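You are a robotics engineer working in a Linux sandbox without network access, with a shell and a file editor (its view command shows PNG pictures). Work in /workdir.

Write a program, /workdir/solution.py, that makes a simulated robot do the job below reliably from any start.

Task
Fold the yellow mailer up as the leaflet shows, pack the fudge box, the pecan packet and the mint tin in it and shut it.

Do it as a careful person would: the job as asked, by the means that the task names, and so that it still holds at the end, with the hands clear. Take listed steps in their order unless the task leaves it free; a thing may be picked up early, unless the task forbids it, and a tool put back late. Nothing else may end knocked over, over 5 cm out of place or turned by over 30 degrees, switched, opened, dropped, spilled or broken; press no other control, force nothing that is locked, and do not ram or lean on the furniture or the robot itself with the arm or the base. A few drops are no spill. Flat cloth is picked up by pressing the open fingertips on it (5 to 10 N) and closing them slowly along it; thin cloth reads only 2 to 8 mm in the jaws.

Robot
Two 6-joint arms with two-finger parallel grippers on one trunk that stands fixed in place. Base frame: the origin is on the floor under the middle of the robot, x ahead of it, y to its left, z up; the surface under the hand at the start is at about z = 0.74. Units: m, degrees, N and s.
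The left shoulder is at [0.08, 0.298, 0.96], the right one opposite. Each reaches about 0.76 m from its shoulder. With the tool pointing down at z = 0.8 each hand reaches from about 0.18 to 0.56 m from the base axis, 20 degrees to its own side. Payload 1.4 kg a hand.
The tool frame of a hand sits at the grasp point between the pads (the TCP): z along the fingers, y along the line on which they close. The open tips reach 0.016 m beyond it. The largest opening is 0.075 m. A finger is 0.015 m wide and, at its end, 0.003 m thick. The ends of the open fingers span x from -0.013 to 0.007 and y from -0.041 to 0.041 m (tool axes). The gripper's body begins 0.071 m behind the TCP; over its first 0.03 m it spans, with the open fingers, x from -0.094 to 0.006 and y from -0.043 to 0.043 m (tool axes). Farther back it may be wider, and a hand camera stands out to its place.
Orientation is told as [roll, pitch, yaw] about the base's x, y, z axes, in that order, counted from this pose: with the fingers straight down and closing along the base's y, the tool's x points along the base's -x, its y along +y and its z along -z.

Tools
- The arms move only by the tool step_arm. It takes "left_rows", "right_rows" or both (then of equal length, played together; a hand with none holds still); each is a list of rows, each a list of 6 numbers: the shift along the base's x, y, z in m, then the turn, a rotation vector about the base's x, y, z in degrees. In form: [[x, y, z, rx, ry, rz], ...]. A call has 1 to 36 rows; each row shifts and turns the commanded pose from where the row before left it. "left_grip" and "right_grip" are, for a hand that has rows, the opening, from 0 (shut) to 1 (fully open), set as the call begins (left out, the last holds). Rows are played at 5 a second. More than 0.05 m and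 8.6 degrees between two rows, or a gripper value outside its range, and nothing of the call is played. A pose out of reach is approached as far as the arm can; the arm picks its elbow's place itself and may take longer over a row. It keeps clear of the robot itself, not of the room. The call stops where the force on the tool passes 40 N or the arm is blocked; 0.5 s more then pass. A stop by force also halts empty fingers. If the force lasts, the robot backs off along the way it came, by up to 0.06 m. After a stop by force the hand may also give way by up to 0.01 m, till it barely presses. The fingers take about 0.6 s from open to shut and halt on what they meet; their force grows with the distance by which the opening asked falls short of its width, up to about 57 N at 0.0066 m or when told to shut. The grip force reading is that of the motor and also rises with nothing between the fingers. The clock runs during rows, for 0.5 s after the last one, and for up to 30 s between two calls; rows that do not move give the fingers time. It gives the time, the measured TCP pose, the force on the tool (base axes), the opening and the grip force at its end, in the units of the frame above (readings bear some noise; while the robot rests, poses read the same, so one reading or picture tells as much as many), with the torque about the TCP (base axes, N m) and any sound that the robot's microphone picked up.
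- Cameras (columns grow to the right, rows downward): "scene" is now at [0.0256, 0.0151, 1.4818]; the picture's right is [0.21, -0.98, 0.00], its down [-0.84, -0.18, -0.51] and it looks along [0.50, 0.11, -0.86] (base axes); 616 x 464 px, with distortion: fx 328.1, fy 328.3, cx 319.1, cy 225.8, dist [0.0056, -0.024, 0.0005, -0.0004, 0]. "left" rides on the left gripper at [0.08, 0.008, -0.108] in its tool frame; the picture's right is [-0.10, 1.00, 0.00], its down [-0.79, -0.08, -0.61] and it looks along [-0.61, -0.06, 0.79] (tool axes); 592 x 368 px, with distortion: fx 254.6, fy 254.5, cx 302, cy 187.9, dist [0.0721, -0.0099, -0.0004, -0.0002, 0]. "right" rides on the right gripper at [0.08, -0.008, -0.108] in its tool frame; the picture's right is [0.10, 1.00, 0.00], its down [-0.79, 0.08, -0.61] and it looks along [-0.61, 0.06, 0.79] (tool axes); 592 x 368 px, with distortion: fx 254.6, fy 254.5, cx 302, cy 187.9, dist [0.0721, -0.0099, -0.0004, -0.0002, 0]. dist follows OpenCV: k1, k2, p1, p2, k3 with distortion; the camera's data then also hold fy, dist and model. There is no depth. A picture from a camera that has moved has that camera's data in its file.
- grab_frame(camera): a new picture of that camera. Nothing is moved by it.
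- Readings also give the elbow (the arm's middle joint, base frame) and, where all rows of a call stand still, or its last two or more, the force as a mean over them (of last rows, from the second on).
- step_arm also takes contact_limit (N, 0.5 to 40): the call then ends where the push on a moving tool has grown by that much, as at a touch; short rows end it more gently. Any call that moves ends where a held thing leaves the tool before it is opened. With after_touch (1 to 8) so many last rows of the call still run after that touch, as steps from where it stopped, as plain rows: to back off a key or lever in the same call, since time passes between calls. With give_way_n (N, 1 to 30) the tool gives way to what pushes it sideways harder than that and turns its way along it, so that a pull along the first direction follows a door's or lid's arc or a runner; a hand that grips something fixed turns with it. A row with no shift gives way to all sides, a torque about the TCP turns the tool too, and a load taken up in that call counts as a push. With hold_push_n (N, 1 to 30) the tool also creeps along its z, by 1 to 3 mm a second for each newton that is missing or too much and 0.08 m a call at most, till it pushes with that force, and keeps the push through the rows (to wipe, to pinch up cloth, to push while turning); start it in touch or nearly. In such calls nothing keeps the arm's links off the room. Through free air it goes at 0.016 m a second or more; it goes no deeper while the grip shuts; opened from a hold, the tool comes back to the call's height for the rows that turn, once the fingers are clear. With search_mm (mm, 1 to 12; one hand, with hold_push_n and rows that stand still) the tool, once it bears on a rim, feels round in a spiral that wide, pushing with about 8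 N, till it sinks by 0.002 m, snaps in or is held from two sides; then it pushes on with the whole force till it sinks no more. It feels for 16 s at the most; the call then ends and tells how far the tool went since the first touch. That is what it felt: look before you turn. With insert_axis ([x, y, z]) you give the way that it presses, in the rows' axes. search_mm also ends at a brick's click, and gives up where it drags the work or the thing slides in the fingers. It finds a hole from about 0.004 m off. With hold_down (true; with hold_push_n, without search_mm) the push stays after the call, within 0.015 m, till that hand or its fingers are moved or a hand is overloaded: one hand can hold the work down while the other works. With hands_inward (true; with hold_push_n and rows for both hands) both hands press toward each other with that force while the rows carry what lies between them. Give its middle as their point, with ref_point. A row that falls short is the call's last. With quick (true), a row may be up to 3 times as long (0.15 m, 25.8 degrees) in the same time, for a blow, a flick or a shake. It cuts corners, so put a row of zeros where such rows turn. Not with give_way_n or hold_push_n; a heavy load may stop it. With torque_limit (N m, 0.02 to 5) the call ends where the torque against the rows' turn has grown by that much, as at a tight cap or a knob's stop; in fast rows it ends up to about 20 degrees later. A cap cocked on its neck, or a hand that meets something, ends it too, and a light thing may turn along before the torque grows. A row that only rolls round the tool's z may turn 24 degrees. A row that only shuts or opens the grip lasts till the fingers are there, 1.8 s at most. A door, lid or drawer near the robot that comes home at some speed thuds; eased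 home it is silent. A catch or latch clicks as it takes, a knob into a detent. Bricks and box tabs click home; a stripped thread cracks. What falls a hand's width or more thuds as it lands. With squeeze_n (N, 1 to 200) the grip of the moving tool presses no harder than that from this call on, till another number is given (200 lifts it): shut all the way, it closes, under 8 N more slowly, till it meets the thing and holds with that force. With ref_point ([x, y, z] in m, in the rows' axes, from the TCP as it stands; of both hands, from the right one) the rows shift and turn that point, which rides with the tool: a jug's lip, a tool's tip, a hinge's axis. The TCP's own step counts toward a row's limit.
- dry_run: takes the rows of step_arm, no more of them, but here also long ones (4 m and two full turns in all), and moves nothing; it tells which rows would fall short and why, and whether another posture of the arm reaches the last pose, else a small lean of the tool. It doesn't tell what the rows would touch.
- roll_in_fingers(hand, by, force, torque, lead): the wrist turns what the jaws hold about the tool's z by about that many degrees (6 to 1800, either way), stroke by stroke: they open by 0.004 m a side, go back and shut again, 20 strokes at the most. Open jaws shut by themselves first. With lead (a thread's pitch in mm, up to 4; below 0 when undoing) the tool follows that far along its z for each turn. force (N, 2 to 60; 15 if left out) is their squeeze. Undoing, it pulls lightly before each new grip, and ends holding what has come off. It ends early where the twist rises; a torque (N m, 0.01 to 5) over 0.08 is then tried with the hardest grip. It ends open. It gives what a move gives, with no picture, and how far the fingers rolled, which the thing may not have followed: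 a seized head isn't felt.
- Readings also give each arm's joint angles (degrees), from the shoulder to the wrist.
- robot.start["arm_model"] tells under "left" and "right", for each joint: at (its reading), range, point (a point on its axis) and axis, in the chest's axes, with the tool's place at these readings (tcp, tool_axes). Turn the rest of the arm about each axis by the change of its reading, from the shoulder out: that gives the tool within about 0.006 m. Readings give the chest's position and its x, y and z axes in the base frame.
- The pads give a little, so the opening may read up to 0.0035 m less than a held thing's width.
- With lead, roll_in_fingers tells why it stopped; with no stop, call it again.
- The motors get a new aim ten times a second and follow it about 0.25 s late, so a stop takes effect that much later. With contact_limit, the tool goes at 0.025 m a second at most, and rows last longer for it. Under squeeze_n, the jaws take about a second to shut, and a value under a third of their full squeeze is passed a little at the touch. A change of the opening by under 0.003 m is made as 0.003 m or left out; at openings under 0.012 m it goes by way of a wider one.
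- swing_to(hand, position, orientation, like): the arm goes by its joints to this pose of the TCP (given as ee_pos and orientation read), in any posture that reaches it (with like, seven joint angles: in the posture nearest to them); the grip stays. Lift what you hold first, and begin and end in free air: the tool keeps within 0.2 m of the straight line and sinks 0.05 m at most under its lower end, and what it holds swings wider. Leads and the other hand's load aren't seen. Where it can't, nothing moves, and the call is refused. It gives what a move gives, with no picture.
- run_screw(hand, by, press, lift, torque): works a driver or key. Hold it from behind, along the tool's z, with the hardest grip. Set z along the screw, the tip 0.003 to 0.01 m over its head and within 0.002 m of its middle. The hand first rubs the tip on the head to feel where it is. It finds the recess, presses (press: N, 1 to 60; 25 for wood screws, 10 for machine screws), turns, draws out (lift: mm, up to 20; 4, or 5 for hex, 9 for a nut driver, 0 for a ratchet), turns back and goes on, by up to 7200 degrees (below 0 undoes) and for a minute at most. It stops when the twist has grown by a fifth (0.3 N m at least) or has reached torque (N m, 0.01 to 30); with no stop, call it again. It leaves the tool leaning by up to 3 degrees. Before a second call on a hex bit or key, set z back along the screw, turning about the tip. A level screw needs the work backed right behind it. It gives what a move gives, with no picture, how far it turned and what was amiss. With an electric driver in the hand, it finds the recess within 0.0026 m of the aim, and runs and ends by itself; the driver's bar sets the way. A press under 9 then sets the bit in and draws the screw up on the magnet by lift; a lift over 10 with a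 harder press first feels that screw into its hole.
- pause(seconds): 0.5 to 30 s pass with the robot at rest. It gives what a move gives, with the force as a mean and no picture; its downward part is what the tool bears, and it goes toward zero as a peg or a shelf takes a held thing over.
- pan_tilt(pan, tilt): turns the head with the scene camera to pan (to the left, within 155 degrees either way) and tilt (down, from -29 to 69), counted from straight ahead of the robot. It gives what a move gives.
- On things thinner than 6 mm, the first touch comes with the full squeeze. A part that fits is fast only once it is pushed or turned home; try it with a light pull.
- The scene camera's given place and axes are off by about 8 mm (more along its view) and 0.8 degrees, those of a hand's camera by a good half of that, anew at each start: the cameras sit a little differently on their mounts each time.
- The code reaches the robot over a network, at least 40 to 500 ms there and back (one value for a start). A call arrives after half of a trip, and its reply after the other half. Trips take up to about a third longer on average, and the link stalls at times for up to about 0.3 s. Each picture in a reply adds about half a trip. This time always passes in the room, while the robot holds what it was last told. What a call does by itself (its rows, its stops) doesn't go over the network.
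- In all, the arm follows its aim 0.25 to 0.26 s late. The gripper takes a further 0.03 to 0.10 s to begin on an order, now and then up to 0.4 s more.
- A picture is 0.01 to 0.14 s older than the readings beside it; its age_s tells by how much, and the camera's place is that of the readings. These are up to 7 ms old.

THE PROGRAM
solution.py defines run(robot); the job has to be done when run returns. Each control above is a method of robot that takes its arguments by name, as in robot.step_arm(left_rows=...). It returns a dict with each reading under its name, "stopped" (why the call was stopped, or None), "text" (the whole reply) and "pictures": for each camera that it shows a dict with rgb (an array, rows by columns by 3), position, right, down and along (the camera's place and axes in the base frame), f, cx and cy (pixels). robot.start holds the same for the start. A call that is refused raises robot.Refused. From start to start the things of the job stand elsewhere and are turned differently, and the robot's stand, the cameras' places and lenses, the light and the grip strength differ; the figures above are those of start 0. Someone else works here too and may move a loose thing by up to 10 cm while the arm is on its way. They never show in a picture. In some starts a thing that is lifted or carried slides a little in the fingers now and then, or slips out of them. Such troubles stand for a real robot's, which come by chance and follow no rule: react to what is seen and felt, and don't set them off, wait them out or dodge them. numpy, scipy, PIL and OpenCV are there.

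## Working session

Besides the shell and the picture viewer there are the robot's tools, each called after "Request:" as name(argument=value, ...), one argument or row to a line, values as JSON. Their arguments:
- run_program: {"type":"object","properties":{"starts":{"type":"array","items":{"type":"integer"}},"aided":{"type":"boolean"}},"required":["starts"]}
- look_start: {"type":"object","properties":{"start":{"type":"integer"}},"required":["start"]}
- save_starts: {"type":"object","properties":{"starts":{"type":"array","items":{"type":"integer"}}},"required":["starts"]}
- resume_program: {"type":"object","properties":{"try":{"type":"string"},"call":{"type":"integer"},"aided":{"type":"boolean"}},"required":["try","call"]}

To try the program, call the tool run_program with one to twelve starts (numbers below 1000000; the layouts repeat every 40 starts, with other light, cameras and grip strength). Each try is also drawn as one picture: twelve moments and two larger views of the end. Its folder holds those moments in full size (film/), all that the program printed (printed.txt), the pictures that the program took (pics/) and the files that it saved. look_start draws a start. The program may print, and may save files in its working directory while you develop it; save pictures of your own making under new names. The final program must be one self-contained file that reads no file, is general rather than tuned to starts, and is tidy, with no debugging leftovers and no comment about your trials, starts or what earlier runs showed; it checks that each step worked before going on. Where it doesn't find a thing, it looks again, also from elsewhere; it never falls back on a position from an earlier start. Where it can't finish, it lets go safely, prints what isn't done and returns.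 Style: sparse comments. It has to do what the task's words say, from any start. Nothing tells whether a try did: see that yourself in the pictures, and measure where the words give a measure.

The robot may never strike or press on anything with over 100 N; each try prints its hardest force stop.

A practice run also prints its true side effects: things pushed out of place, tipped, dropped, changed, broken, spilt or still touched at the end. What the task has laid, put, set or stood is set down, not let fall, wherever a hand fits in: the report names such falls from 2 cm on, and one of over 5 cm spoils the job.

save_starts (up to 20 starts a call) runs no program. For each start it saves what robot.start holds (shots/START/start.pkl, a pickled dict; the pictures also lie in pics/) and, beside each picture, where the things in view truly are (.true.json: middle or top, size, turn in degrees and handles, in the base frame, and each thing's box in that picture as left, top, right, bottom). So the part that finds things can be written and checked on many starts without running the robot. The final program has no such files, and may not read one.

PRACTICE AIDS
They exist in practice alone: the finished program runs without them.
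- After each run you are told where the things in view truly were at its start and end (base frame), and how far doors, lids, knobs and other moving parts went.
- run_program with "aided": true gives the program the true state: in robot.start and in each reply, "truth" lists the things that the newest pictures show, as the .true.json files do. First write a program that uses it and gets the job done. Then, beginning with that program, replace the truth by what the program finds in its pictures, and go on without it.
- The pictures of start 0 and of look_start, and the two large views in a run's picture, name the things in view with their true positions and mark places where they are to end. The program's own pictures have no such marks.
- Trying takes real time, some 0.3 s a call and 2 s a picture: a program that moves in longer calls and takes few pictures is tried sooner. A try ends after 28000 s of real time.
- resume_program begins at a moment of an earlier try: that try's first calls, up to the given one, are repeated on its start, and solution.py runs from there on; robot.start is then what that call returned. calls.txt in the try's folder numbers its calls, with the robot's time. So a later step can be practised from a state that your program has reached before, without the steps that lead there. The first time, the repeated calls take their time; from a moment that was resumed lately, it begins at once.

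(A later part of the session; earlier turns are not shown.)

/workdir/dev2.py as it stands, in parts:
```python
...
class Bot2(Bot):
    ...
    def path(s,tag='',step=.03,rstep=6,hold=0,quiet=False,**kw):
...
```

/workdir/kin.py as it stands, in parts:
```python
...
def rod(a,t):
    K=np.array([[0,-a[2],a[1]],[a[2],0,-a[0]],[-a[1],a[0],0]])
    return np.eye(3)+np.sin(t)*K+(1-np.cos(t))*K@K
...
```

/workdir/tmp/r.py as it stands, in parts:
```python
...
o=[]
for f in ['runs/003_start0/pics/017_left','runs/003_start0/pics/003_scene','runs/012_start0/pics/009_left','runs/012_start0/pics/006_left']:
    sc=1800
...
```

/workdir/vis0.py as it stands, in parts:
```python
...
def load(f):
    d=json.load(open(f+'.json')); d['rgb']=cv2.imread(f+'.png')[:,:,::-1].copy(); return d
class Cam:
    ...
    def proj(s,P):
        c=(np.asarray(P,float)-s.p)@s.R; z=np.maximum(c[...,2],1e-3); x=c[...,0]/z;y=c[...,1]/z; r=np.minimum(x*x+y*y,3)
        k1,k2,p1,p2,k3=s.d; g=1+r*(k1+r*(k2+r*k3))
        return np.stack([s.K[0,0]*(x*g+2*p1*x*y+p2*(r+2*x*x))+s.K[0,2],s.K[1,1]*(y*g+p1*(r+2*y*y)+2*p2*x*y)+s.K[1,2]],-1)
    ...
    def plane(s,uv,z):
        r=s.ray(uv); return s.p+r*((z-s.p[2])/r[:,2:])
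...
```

View /workdir/tmp/a.png

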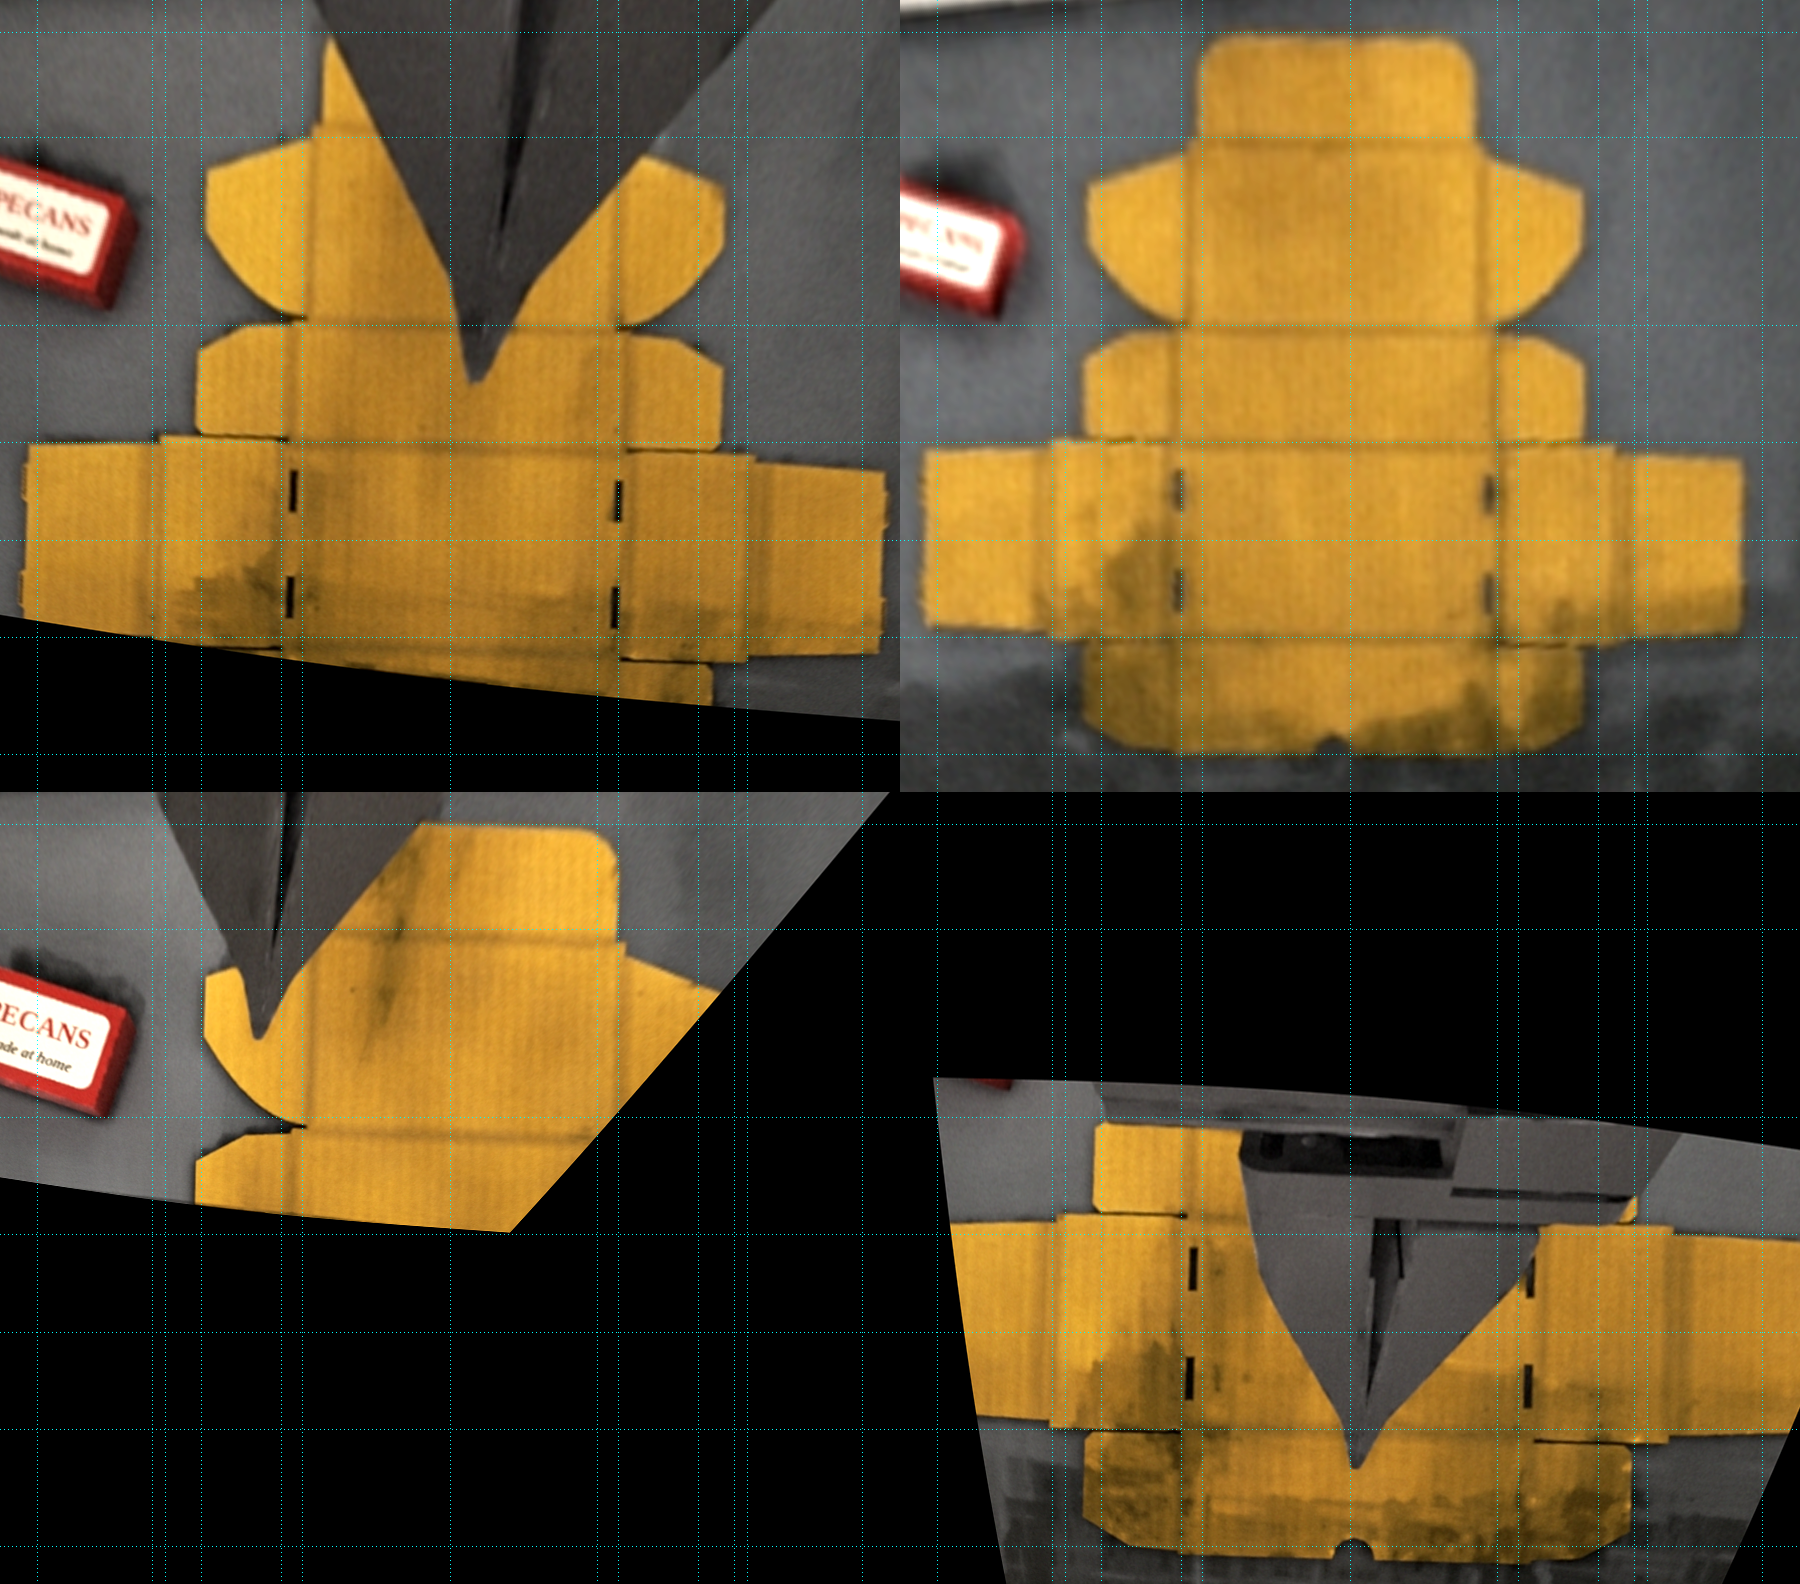

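```bash
cd /workdir; cat > model.py <<'E'
import numpy as np, cv2
from scipy.spatial.transform import Rotation as Rot
from kin import rod
HALF=.00135
def _sym(h): return h+[(-x,y) for x,y in h[::-1]]
def _panels():
    P={}
    def add(n,parent,pt,ax,poly,crease):
        P[n]=dict(parent=parent,pt=np.array([pt[0],pt[1],0])/1e3,ax=np.array(ax,float),poly=np.array(poly,float)/1e3)
    add('base',None,(0,0),(1,0,0),_sym([(93.4,-54),(93.4,54)]),0)
    add('F','base',(0,-54),(-1,0,0),_sym([(4,-108.6),(9,-112.5),(11,-119),(90,-119),(90,-54)]),0)
    add('B','base',(0,54),(1,0,0),_sym([(90,54),(90,119)]),0)
    add('L','B',(0,119),(1,0,0),_sym([(82,119),(82,223.7)]),0)
    add('T','L',(0,223.7),(1,0,0),_sym([(77,223.7),(77,264),(74.6,273),(68,279.4),(59,281.8)]),0)
    for k,s in (('l',-1),('r',1)):
        m=lambda pts,t=1:[(s*x,t*y) for x,y in pts]
        ax=(0,-s,0)
        ear=[(90,57),(136,57),(138.3,60),(138.3,104),(116,117),(90,117.5)]
        add(k+'fe','F',(s*90,0),ax,m(ear,-1),0)
        add(k+'be','B',(s*90,0),ax,m(ear),0)
        add(k+'w','L',(s*82,0),ax,m([(82,121),(95,124),(110,134),(125,150),(137.7,168),(137.7,199),(82,216.5)]),0)
        add(k+'o','base',(s*93.4,0),ax,m([(93.4,-55.4),(158.3,-55.4),(158.3,55.4),(93.4,55.4)]),0)
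        add(k+'t',k+'o',(s*158.3,0),ax,m([(158.3,-50),(165.1,-50),(165.1,50),(158.3,50)]),0)
        add(k+'i',k+'t',(s*165.1,0),ax,m([(165.1,-50),(228,-49.5),(228,49.5),(165.1,50)]),0)
    for p in P.values():
        if cv2.contourArea(p['poly'].astype(np.float32),True)<0: p['poly']=p['poly'][::-1]
    return P
PAN=_panels()
def frames(ang,R=np.eye(3),t=np.zeros(3)):
    F={}
    for n,p in PAN.items():
        if p['parent'] is None: F[n]=(R,t); continue
        Rp,tp=F[p['parent']]; Rh=rod(p['ax'],np.radians(ang.get(n,0)))
        F[n]=(Rp@Rh,tp+Rp@(p['pt']-Rh@p['pt']))
    return F
def rz(d): return rod(np.array([0,0,1.]),np.radians(d))
def flat_mask(sc,pad=.3):
    n=int(2*pad*sc); m=np.zeros((n,n),np.uint8)
    for p in PAN.values(): cv2.fillPoly(m,[np.round((p['poly']+pad)*sc*16).astype(np.int32)],1,shift=4)
    return m
def outline(step=.004):
    m=flat_mask(4000); pts=[];nrm=[];nm=[]
    for n,p in PAN.items():
        V=p['poly']
        for a,b in zip(V,np.roll(V,-1,0)):
            L=np.linalg.norm(b-a); k=max(1,int(L/step)); d=(b-a)/L; o=np.array([d[1],-d[0]])
            for u in (np.arange(k)+.5)/k:
                x=a+(b-a)*u
                if all(not m[int((x[1]+o[1]*e+.3)*4000),int((x[0]+o[0]*e+.3)*4000)] for e in (.001,.003,.005)): pts.append(x);nrm.append(o);nm.append(n)
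    return np.array(pts),np.array(nrm),np.array(nm)
def yellow(rgb):
    f=rgb.astype(np.float32); r,g,b=f[...,0],f[...,1],f[...,2]
    y=np.minimum(r,g*1.4)-b
    return y,y/(np.maximum(r,g)+12)
E
cat > tmp/fit0.py <<'E'
import sys; sys.path.insert(0,'/workdir')
from vis0 import *; from model import *
from scipy.ndimage import map_coordinates as mc
from scipy.optimize import least_squares
np.set_printoptions(precision=2,suppress=True,linewidth=200)
PT,NR,NM=outline()
def edges(c,P,Q,rng):
    y,s=yellow(c.rgb); u=c.proj(P); n=c.proj(Q)-u; return u,n
def fitcam(c,M,yaw):
    R=rz(yaw); t=np.array([M[0],M[1],.7427]); P=np.c_[PT,0*PT[:,0]]@R.T+t; T=np.c_[-NR[:,1],NR[:,0],0*NR[:,0]]@R.T; N=np.c_[NR,0*NR[:,0]]@R.T
    y,s=yellow(c.rgb); p0,R0=c.p.copy(),c.R.copy(); x=np.zeros(6); Hh,W=y.shape
    def setx(x): c.p=p0+x[:3]; c.R=Rot.from_rotvec(x[3:]).as_matrix()@R0
    for rng in (22,14,8,4,3,3):
        u=c.proj(P); tt=c.proj(P+.001*T)-u; n=np.c_[tt[:,1],-tt[:,0]]; n/=np.linalg.norm(n,axis=1)[:,None]; n*=np.sign(((c.proj(P+.001*N)-u)*n).sum(1))[:,None]
        d=np.arange(-rng-3,rng+3.01,.5); S=u[:,None]+n[:,None]*d[None,:,None]
        pr=mc(y,[S[...,1],S[...,0]],order=1); ps=mc(s,[S[...,1],S[...,0]],order=1)
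        g=pr[:,:-4]-pr[:,4:]; g=g[:,4:-4]; k=g.argmax(1); i=np.arange(len(k))
        a=pr[i,k+1];b=pr[i,k+11]; seg=np.stack([pr[i,k+1+j] for j in range(11)],1)
        off=d[k+1]+.5*(np.clip((seg-b[:,None])/(a-b+1e-3)[:,None],0,1).sum(1)-.5)
        ok=(ps[i,k+1]>.45)&(ps[i,k+11]<.3)&(u[:,0]>rng+3)&(u[:,0]<W-rng-4)&(u[:,1]>rng+3)&(u[:,1]<Hh-rng-4)&((P-c.p)@c.R[:,2]>.03)
        tg=(u+n*off[:,None])[ok]
        def f(x):
            setx(x); return np.r_[((c.proj(P[ok])-tg)*n[ok]).sum(1),x[:3]/.03,x[3:]/.1]
        x=least_squares(f,x,loss='cauchy',f_scale=max(.6,rng/5),x_scale=[.001]*3+[.003]*3).x; r=f(x)[:-6]
    w=c.plane(tg,.7427); e=((w-P[ok])*N[ok]).sum(1)
    return x,r,np.where(ok)[0],e
if __name__=='__main__':
    E=[[] for _ in PT]
    for f in ['003_start0/pics/017_left','003_start0/pics/010_left','003_start0/pics/003_scene','004_start0/pics/004_left','004_start0/pics/009_left','004_start0/pics/012_right']+['012_start0/pics/%03d_left'%i for i in (4,6,9,24,27)]:
        c=Cam(load('runs/'+f)); x,r,idx,e=fitcam(c,(.4,.1078),-88.9)
        print(f,x[:3]*1e3,np.degrees(x[3:]),len(r),np.median(abs(r)).round(2))
        for i,ee,rr in zip(idx,e,r):
            if abs(rr)<3 and 'scene' not in f: E[i].append(ee)
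    from collections import defaultdict
    G=defaultdict(list)
    for i in range(len(PT)):
        sx=np.sign(PT[i,0]); G[NM[i][-1 if NM[i][0] in 'lr' else 0:] if len(NM[i])<3 else NM[i][1:],round(NR[i,0]*sx,1),round(NR[i,1],1)]+=E[i]
    for k,v in G.items():
        if v: print(k,len(v),round(np.median(v)*1e3,2),round(np.std(v)*1e3,2))
E
python3 tmp/fit0.py | sed 's/np.float64//g; s/np.str_//g'
```

```text
003_start0/pics/017_left [  6.15   1.87 -15.19] [-0.33 -0.43  1.64] 237 0.56
003_start0/pics/010_left [  2.76   0.94 -18.07] [ 0.35 -0.99  1.8 ] 109 0.51
003_start0/pics/003_scene [-2.89 -1.78  3.83] [-0.72 -0.2   0.25] 392 0.21
004_start0/pics/004_left [  3.16  -1.62 -15.12] [ 0.29 -0.94  1.91] 290 0.54
004_start0/pics/009_left [ -0.72  -8.78 -13.72] [ 0.82 -1.59  2.31] 130 0.23
004_start0/pics/012_right [ -7.94   5.42 -11.39] [ 1.98 -2.93 -2.14] 207 0.52
012_start0/pics/004_left [  5.58  -1.09 -12.75] [ 0.54 -0.09  2.12] 68 0.43
012_start0/pics/006_left [  3.49  -1.77 -16.6 ] [ 0.59 -0.4   1.62] 184 0.47
012_start0/pics/009_left [ 11.03   0.77 -11.63] [-0.56  0.13  1.51] 97 0.25
012_start0/pics/024_left [  5.65  -4.03 -12.5 ] [ 0.21 -0.43  1.86] 168 0.47
012_start0/pics/027_left [  7.23  -4.9  -10.79] [ 0.39 -0.07  1.8 ] 199 0.28
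('F', (-0.6), (-0.8)) 6 0.29 0.55
('F', (-1.0), (-0.3)) 6 0.33 0.79
('F', (0.0), (-1.0)) 119 -0.03 0.32
('F', (1.0), (-0.0)) 5 -0.33 0.26
('L', (1.0), (-0.0)) 6 0.4 0.56
('L', (0.0), (1.0)) 4 0.43 0.31
('T', (1.0), (-0.0)) 37 0.2 0.32
('T', (1.0), (0.3)) 6 -0.41 0.58
('T', (0.7), (0.7)) 5 -1.39 0.79
('T', (0.3), (1.0)) 4 -0.28 0.68
('T', (0.0), (1.0)) 48 0.1 0.47
('fe', (1.0), (-0.0)) 89 0.15 0.48
('fe', (0.5), (-0.9)) 19 -2.18 0.37
('fe', (0.0), (-1.0)) 34 -1.21 0.45
('be', (0.0), (1.0)) 51 -0.54 0.83
('be', (0.5), (0.9)) 65 -1.65 0.67
('be', (1.0), (-0.0)) 141 0.74 0.65
('w', (0.3), (1.0)) 108 0.15 0.8
('w', (1.0), (-0.0)) 58 -0.12 0.51
('w', (0.8), (-0.6)) 45 0.74 0.52
('w', (0.7), (-0.7)) 47 0.82 0.57
('w', (0.6), (-0.8)) 39 0.38 0.71
('w', (0.2), (-1.0)) 2 -1.12 0.51
('o', (-0.0), (1.0)) 73 0.22 0.52
('o', (1.0), (-0.0)) 23 -0.48 0.74
('o', (-0.0), (-1.0)) 63 0.01 0.35
('t', (-0.0), (1.0)) 14 1.04 0.37
('t', (-0.0), (-1.0)) 10 1.36 0.33
('i', (0.0), (1.0)) 209 0.23 0.75
('i', (1.0), (-0.0)) 176 -0.12 0.87
('i', (0.0), (-1.0)) 138 0.26 0.74
```

```bash
cd /workdir; ls; cat kin.py; cat dev.py; cat dev2.py; cat model.py; cat vis0.py; cat mont.py
```

```text
__pycache__
dev.py
dev2.py
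kin.py
model.py
mont.py
pics
runs
shots
solution.py
start0
tmp
vis0.py
import numpy as np
from scipy.spatial.transform import Rotation as Rot
J=[0,1,3,4,5,6]
def rod(a,t):
    K=np.array([[0,-a[2],a[1]],[a[2],0,-a[0]],[-a[1],a[0],0]])
    return np.eye(3)+np.sin(t)*K+(1-np.cos(t))*K@K
def logR(R):
    v=np.array([R[2,1]-R[1,2],R[0,2]-R[2,0],R[1,0]-R[0,1]])/2
    s=np.linalg.norm(v);c=(np.trace(R)-1)/2
    if s<1e-9: return v
    return v*np.arctan2(s,c)/s
class Kin:
    def __init__(s,start,h):
        m=start['arm_model'][h]; C=np.array(start['chest axes']).T; o=np.array(start['chest position'])
        s.q0=np.radians(np.array(m['at'])[J]); s.lim=np.radians(np.array(m['range'])[J])
        s.pt=np.array(m['point'])[J]@C.T+o; a=np.array(m['axis'])[J]@C.T; s.ax=a/np.linalg.norm(a,axis=1)[:,None]
        s.p0=C@np.array(m['tcp'])+o; s.R0=Rot.from_matrix(C@np.array(m['tool_axes']).T).as_matrix()
    def fk(s,q,full=False):
        R=np.eye(3);t=np.zeros(3);A=[];P=[]
        for i in range(6):
            A.append(R@s.ax[i]);P.append(R@s.pt[i]+t)
            Ri=rod(s.ax[i],q[i]-s.q0[i]); t=R@(s.pt[i]-Ri@s.pt[i])+t; R=R@Ri
        p=R@s.p0+t
        if full: return p,R@s.R0,np.array(A),np.array(P)
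        return p,R@s.R0
    def jac(s,q):
        p,R,A,P=s.fk(q,True); return np.vstack([np.cross(A,p-P).T,A.T])
    def ik(s,p,R,q,lim=True):
        q=np.array(q,float)
        for it in range(60):
            pc,Rc,A,P=s.fk(q,True); e=np.r_[p-pc,.2*logR(R@Rc.T)]
            if e@e<1e-11: break
            Jm=np.vstack([np.cross(A,pc-P).T,.2*A.T])
            d=np.linalg.solve(Jm.T@Jm+1e-5*np.eye(6),Jm.T@e); d*=min(1,.4/np.abs(d).max())
            q=q+d
            if lim: q=np.clip(q,s.lim[:,0],s.lim[:,1])
        return q,np.linalg.norm(e)
import numpy as np, time, json, pickle, os
from scipy.spatial.transform import Rotation as Rot
np.set_printoptions(precision=4,suppress=True,linewidth=200)
R0=np.diag([-1.,1,-1])
H=('left','right')
def ori2R(o): return Rot.from_euler('xyz',o,degrees=True).as_matrix()@R0
def R2ori(R): return Rot.from_matrix(R@R0).as_euler('xyz',degrees=True)
def rv(R): return Rot.from_matrix(R).as_rotvec(degrees=True)
def rot(axis,deg): return Rot.from_rotvec(np.array(axis,float)/np.linalg.norm(axis)*np.radians(deg)).as_matrix()
X,Y,Z=np.eye(3)
TIP=np.array([-0.002,0,0.016])
SH={'front wall':'F','back wall':'B','left front ear':'lfe','right front ear':'rfe','left back ear':'lbe','right back ear':'rbe','left outer wall':'lo','left wall top':'lt','left inner wall':'li','right outer wall':'ro','right wall top':'rt','right inner wall':'ri','lid':'L','left lid wing':'lw','right lid wing':'rw','tuck flap':'T'}
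def tsum(r):
    s=''
    T={t['name']:t for t in r.get('truth',[])}
    m=T.get('yellow mailer')
    if m: s+=f"M{m['centre']} y{m['yaw']:.0f} t{m['tilt']} "
    for n,k in SH.items():
        t=T.get('yellow mailer '+n)
        if t and abs(t['now'])>=1: s+=f"{k}={t['now']:.0f} "
    return s
from kin import *
def readlog(d):
    import glob
    f=open(glob.glob(f'/workdir/runs/{d}*/log.pkl')[0],'rb'); o=[]
    while True:
        try: o.append(pickle.load(f))
        except EOFError: return o
class Bot:
    def __init__(s,robot,resume=None):
        s.r=robot; s.last=robot.start; s.n=0
        s.cmd={h:s.pose(h) for h in H}
        s.log=open('log.pkl','wb')
        if resume:
            for e in readlog(resume[0]):
                if e['n']<=resume[1]: s.cmd=e['cmd']; s.K=e['K']; s.n=e['n']; s.last=e['r']; pickle.dump(e,s.log)
            s.n=resume[1]
        else: s.K={h:Kin(robot.start,h) for h in H}; s.rec(None)
    def rec(s,args):
        pickle.dump(dict(n=s.n,cmd=s.cmd,K=s.K,args=args,r={k:v for k,v in s.last.items() if k!='pictures'}),s.log); s.log.flush()
    def q(s,h): return np.radians(np.array(s.last[h+'_joint angles'])[J])
    def pose(s,h): return [np.array(s.last[h+'_ee_pos']),ori2R(s.last[h+'_orientation'])]
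    def tip(s,h,t=TIP):
        p,R=s.pose(h); return p+R@t
    def ctip(s,h,t=TIP):
        p,R=s.cmd[h]; return p+R@t
    def show(s,tag,hs=H):
        r=s.last
        o=f"[{s.n}] {tag} "
        for h in hs:
            o+=f"{h[0]}tip{np.round(s.tip(h)*1000,1)} d{np.round((s.ctip(h)-s.tip(h))*1000,1)} F{r[h+'_force']} "
        ex=[l for l in r['text'].split('\n') if not l.startswith(('time','left_','right_','chest','head','left joints','right joints'))]
        print(o,'|',tsum(r),'|',' '.join(ex)[:130])
    def path(s,tag='',step=.03,rstep=7,**kw):
        # kw[h]=list of (tip,R) waypoints
        hs=[h for h in H if h in kw]
        W={h:kw.pop(h) for h in hs}
        for h in hs:
            if isinstance(W[h],tuple): W[h]=[W[h]]
        rows={h:[] for h in hs}
        cur={h:[s.ctip(h),s.cmd[h][1]] for h in hs}
        poses={h:[] for h in hs}
        for i in range(max(len(W[h]) for h in hs)):
            n=1;tg={}
            for h in hs:
                p,R=W[h][min(i,len(W[h])-1)]
                p=cur[h][0] if p is None else np.array(p,float); R=cur[h][1] if R is None else R
                tg[h]=(p,R)
                n=max(n,int(np.ceil(np.linalg.norm(p-cur[h][0])/step)),int(np.ceil(np.linalg.norm(rv(R@cur[h][1].T))/rstep)))
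            for h in hs:
                p,R=tg[h]; w=rv(R@cur[h][1].T)
                for k in range(1,n+1):
                    Rk=Rot.from_rotvec(w*k/n,degrees=True).as_matrix()@cur[h][1]
                    poses[h].append((cur[h][0]+(p-cur[h][0])*k/n-Rk@TIP,Rk))
                cur[h]=[p,R]
        N=len(poses[hs[0]])
        for h in hs:
            q=s.q(h)
            for p,R in poses[h]:
                q,e=s.K[h].ik(p,R,q)
                if e>1e-3: raise RuntimeError(f'unreachable {tag} {h} {p} {np.degrees(q)}')
        for a in range(0,N,36):
            args=dict(kw); prev={h:[s.cmd[h]]+poses[h][a:a+36] for h in hs}
            for h in hs:
                rr=[]
                for p,R in poses[h][a:a+36]:
                    rr.append([float(x) for x in list(p-s.cmd[h][0])+list(rv(R@s.cmd[h][1].T))]); s.cmd[h]=[p,R]
                args[h+'_rows']=rr
            s.last=s.r.step_arm(**args); s.n+=1
            if s.last['stopped']:
                import re
                k=int(re.search(r'row (\d+)',s.last['stopped']).group(1))
                for h in hs:
                    (p0,Ra),(p1,Rb)=prev[h][k-1],prev[h][k]; d=p1-p0
                    if d@d>1e-10:
                        u=(s.pose(h)[0]-p0)@d/(d@d); s.cmd[h]=[p0+u*d,Rot.from_rotvec(rv(Rb@Ra.T)*np.clip(u,0,1),degrees=True).as_matrix()@Ra]
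                    else: s.cmd[h]=[p0,Ra]
                s.rec(args); break
            s.rec(args)
        s.show(tag,hs)
        return s.last
    def settle(s,h,p,R=None,it=2,tag='settle'):
        for i in range(it):
            e=np.array(p)-s.tip(h)
            Rc=s.cmd[h][1]
            if R is not None: Rc=R@s.pose(h)[1].T@Rc
            if np.linalg.norm(e)<.001: break
            s.path(tag,**{h:(s.ctip(h)+e,Rc)})
    def pic(s,c):
        r=s.r.grab_frame(camera=c); s.n+=1
        if 'truth' in r: print(f'[{s.n}] pic',c,tsum(r))
        return r['pictures'][c]
    def pause(s,t):
        s.last=s.r.pause(seconds=t); s.n+=1; s.rec('pause'); s.show('pause',())
from dev import *
import re
FR=np.radians([.28,1.05,.82,.7,.7,.75])
KP=np.array([80,80,80,10,10,10.])
class Bot2(Bot):
    def __init__(s,robot,resume=None):
        s.st=None
        s.r=robot; s.last=robot.start; s.n=0; s.log=open('log.pkl','wb')
        if resume:
            for e in readlog(resume[0]):
                if e['n']<=resume[1]: s.cmd=e['cmd']; s.K=e['K']; s.st=e['st']; s.last=e['r']; pickle.dump(e,s.log)
            s.n=resume[1]
        else:
            s.K={h:Kin(robot.start,h) for h in H}; s.cmd={h:s.pose(h) for h in H}
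            s.st={h:dict(q=s.qm(h),s=np.zeros(6),F=np.zeros(3)) for h in H}; s.rec(None)
    def rec(s,args):
        pickle.dump(dict(n=s.n,cmd=s.cmd,K=s.K,st=s.st,args=args,r={k:v for k,v in s.last.items() if k!='pictures'}),s.log); s.log.flush()
    def qm(s,h): return s.K[h].ik(*s.pose(h),s.q(h),lim=False)[0]
    def des(s,h):
        p,R=s.K[h].fk(s.st[h]['q']); return p+R@TIP,R
    def dtip(s,h): return s.des(h)[0]
    def sync(s,h):
        s.st[h]['q']=s.qm(h)
    def show(s,tag,hs=H):
        r=s.last
        o=f"[{s.n}] {tag} "
        for h in hs:
            o+=f"{h[0]}{np.round(s.tip(h)*1000,1)} e{np.round((s.dtip(h)-s.tip(h))*1000,1)} F{r[h+'_force']} "
        ex=[l for l in r['text'].split('\n') if not l.startswith(('time','left_','right_','chest','head','left joints','right joints'))]
        print(o,'|',tsum(r),'|',' '.join(ex)[:130])
    def cmdpose(s,h,q,sg,F):
        K=s.K[h]; p,R,A,P=K.fk(q,True)
        tau=np.cross(A,p+R@TIP-P)@F
        return K.fk(np.clip(q+FR*sg+tau/KP,K.lim[:,0]+.002,K.lim[:,1]-.002))
    def path(s,tag='',step=.03,rstep=6,hold=0,quiet=False,**kw):
        hs=[h for h in H if h in kw]
        W={h:kw.pop(h) for h in hs}
        for h in hs:
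            if isinstance(W[h],tuple): W[h]=[W[h]]
        cur={h:list(s.des(h))+[s.st[h]['F']] for h in hs}
        st={h:dict(s.st[h]) for h in hs}
        seq={h:[] for h in hs}
        for i in range(max(len(W[h]) for h in hs)):
            n=1;tg={}
            for h in hs:
                w=list(W[h][min(i,len(W[h])-1)])+[None,None]
                tg[h]=[c if x is None else np.array(x,float) for x,c in zip(w,cur[h])]
                n=max(n,int(np.ceil(np.linalg.norm(tg[h][0]-cur[h][0])/step-1e-3)),int(np.ceil(np.linalg.norm(rv(tg[h][1]@cur[h][1].T))/rstep)),int(np.ceil(np.linalg.norm(tg[h][2]-cur[h][2])/3)))
            for h in hs:
                p,R,F=tg[h]; w=rv(R@cur[h][1].T)
                for k in range(1,n+1):
                    Rk=Rot.from_rotvec(w*k/n,degrees=True).as_matrix()@cur[h][1]
                    pk=cur[h][0]+(p-cur[h][0])*k/n-Rk@TIP
                    q,e=s.K[h].ik(pk,Rk,st[h]['q'])
                    if e>1e-3: raise RuntimeError(f'unreachable {tag} {h} {pk} {np.degrees(q)}')
                    st[h]=dict(q=q,s=np.clip(st[h]['s']+(q-st[h]['q'])/np.radians(.15),-1,1),F=cur[h][2]+(F-cur[h][2])*k/n)
                    seq[h].append(st[h])
                cur[h]=tg[h]
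        for h in hs: seq[h]+=[seq[h][-1]]*hold
        s.play(seq,kw)
        if not quiet: s.show(tag,hs)
        return s.last
    def play(s,seq,kw={}):
        hs=list(seq)
        poses={h:[s.cmd[h]] for h in hs}; sts={h:[s.st[h]] for h in hs}
        for i in range(len(seq[hs[0]])):
            tg={h:s.cmdpose(h,seq[h][i]['q'],seq[h][i]['s'],seq[h][i]['F']) for h in hs}
            n=int(max(max(np.linalg.norm(tg[h][0]-poses[h][-1][0])/.049,np.linalg.norm(rv(tg[h][1]@poses[h][-1][1].T))/8.4) for h in hs))+1
            for h in hs:
                p0,Ra=poses[h][-1]; w=rv(tg[h][1]@Ra.T)
                for k in range(1,n+1):
                    poses[h].append([p0+(tg[h][0]-p0)*k/n,Rot.from_rotvec(w*k/n,degrees=True).as_matrix()@Ra]); sts[h].append(seq[h][i])
        N=len(poses[hs[0]])-1
        for a in range(0,N,36):
            args=dict(kw); b=min(a+36,N)
            for h in hs:
                P=poses[h]
                args[h+'_rows']=[[float(x) for x in list(P[i+1][0]-P[i][0])+list(rv(P[i+1][1]@P[i][1].T))] for i in range(a,b)]
                s.cmd[h]=P[b]; s.st[h]=dict(sts[h][b])
            s.last=s.r.step_arm(**args); s.n+=1
            if s.last['stopped']:
                k=a+int(re.search(r'row (\d+)',s.last['stopped']).group(1))
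                for h in hs:
                    (p0,Ra),(p1,Rb)=poses[h][k-1],poses[h][k]; d=p1-p0
                    if d@d>1e-10:
                        u=(s.pose(h)[0]-p0)@d/(d@d); s.cmd[h]=[p0+u*d,Rot.from_rotvec(rv(Rb@Ra.T)*np.clip(u,0,1),degrees=True).as_matrix()@Ra]
                    else: s.cmd[h]=[p0,Ra]
                    s.st[h]=dict(sts[h][k]); s.sync(h)
                s.rec(args); break
            s.rec(args)
import numpy as np, cv2
from scipy.spatial.transform import Rotation as Rot
from kin import rod
HALF=.00135
def _sym(h): return h+[(-x,y) for x,y in h[::-1]]
def _panels():
    P={}
    def add(n,parent,pt,ax,poly,crease):
        P[n]=dict(parent=parent,pt=np.array([pt[0],pt[1],0])/1e3,ax=np.array(ax,float),poly=np.array(poly,float)/1e3)
    add('base',None,(0,0),(1,0,0),_sym([(93.4,-54),(93.4,54)]),0)
    add('F','base',(0,-54),(-1,0,0),_sym([(4,-108.6),(9,-112.5),(11,-119),(90,-119),(90,-54)]),0)
    add('B','base',(0,54),(1,0,0),_sym([(90,54),(90,119)]),0)
    add('L','B',(0,119),(1,0,0),_sym([(82,119),(82,223.7)]),0)
    add('T','L',(0,223.7),(1,0,0),_sym([(77,223.7),(77,264),(74.6,273),(68,279.4),(59,281.8)]),0)
    for k,s in (('l',-1),('r',1)):
        m=lambda pts,t=1:[(s*x,t*y) for x,y in pts]
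        ax=(0,-s,0)
        ear=[(90,57),(136,57),(138.3,60),(138.3,104),(116,117),(90,117.5)]
        add(k+'fe','F',(s*90,0),ax,m(ear,-1),0)
        add(k+'be','B',(s*90,0),ax,m(ear),0)
        add(k+'w','L',(s*82,0),ax,m([(82,121),(95,124),(110,134),(125,150),(137.7,168),(137.7,199),(82,216.5)]),0)
        add(k+'o','base',(s*93.4,0),ax,m([(93.4,-55.4),(158.3,-55.4),(158.3,55.4),(93.4,55.4)]),0)
        add(k+'t',k+'o',(s*158.3,0),ax,m([(158.3,-50),(165.1,-50),(165.1,50),(158.3,50)]),0)
        add(k+'i',k+'t',(s*165.1,0),ax,m([(165.1,-50),(228,-49.5),(228,49.5),(165.1,50)]),0)
    for p in P.values():
        if cv2.contourArea(p['poly'].astype(np.float32),True)<0: p['poly']=p['poly'][::-1]
    return P
PAN=_panels()
def frames(ang,R=np.eye(3),t=np.zeros(3)):
    F={}
    for n,p in PAN.items():
        if p['parent'] is None: F[n]=(R,t); continue
        Rp,tp=F[p['parent']]; Rh=rod(p['ax'],np.radians(ang.get(n,0)))
        F[n]=(Rp@Rh,tp+Rp@(p['pt']-Rh@p['pt']))
    return F
def rz(d): return rod(np.array([0,0,1.]),np.radians(d))
def flat_mask(sc,pad=.3):
    n=int(2*pad*sc); m=np.zeros((n,n),np.uint8)
    for p in PAN.values(): cv2.fillPoly(m,[np.round((p['poly']+pad)*sc*16).astype(np.int32)],1,shift=4)
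    return m
def outline(step=.004):
    m=flat_mask(4000); pts=[];nrm=[];nm=[]
    for n,p in PAN.items():
        V=p['poly']
        for a,b in zip(V,np.roll(V,-1,0)):
            L=np.linalg.norm(b-a); k=max(1,int(L/step)); d=(b-a)/L; o=np.array([d[1],-d[0]])
            for u in (np.arange(k)+.5)/k:
                x=a+(b-a)*u
                if all(not m[int((x[1]+o[1]*e+.3)*4000),int((x[0]+o[0]*e+.3)*4000)] for e in (.001,.003,.005)): pts.append(x);nrm.append(o);nm.append(n)
    return np.array(pts),np.array(nrm),np.array(nm)
def yellow(rgb):
    f=rgb.astype(np.float32); r,g,b=f[...,0],f[...,1],f[...,2]
    y=np.minimum(r,g*1.4)-b
    return y,y/(np.maximum(r,g)+12)
import numpy as np, cv2, json
from scipy.spatial.transform import Rotation as Rot
def load(f):
    d=json.load(open(f+'.json')); d['rgb']=cv2.imread(f+'.png')[:,:,::-1].copy(); return d
class Cam:
    def __init__(s,d):
        s.p=np.array(d['position'],float); s.R=Rot.from_matrix(np.array([d['right'],d['down'],d['along']]).T).as_matrix()
        s.K=np.array([[d['f'],0,d['cx']],[0,d['fy'],d['cy']],[0,0,1.]]); s.d=np.array(d['dist'],float); s.rgb=d['rgb']
    def proj(s,P):
        c=(np.asarray(P,float)-s.p)@s.R; z=np.maximum(c[...,2],1e-3); x=c[...,0]/z;y=c[...,1]/z; r=np.minimum(x*x+y*y,3)
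        k1,k2,p1,p2,k3=s.d; g=1+r*(k1+r*(k2+r*k3))
        return np.stack([s.K[0,0]*(x*g+2*p1*x*y+p2*(r+2*x*x))+s.K[0,2],s.K[1,1]*(y*g+p1*(r+2*y*y)+2*p2*x*y)+s.K[1,2]],-1)
    def ray(s,uv):
        n=cv2.undistortPoints(np.array(uv,float).reshape(-1,1,2),s.K,s.d).reshape(-1,2)
        return np.c_[n,np.ones(len(n))]@s.R.T
    def plane(s,uv,z):
        r=s.ray(uv); return s.p+r*((z-s.p[2])/r[:,2:])
def rect(c,M,yaw,sc=2000,xr=(-.25,.25),yr=(-.14,.3),z=.743):
    x,y=np.meshgrid(np.arange(xr[0],xr[1],1/sc),np.arange(yr[1],yr[0],-1/sc))
    a=np.radians(yaw);P=np.stack([M[0]+x*np.cos(a)-y*np.sin(a),M[1]+x*np.sin(a)+y*np.cos(a),0*x+z],-1)
    uv=c.proj(P).astype(np.float32)
    return cv2.remap(c.rgb,uv[...,0],uv[...,1],cv2.INTER_CUBIC)
import sys,glob
from PIL import Image,ImageDraw
# usage: mont.py out cols scale files...
out,cols,sc=sys.argv[1],int(sys.argv[2]),float(sys.argv[3])
fs=sys.argv[4:]
ims=[]
for f in fs:
    m=Image.open(f).convert('RGB')
    if f.endswith('left.png') or f.endswith('right.png'): m=m.rotate(180)
    m=m.resize((int(m.width*sc),int(m.height*sc)),Image.LANCZOS)
    ImageDraw.Draw(m).text((3,3),f.split('/')[-1],fill=(0,255,0)); ims.append(m)
w=max(m.width for m in ims);h=max(m.height for m in ims)
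W=Image.new('RGB',(w*cols,h*((len(ims)+cols-1)//cols)))
for i,m in enumerate(ims): W.paste(m,((i%cols)*w,(i//cols)*h))
W.save(out)
```

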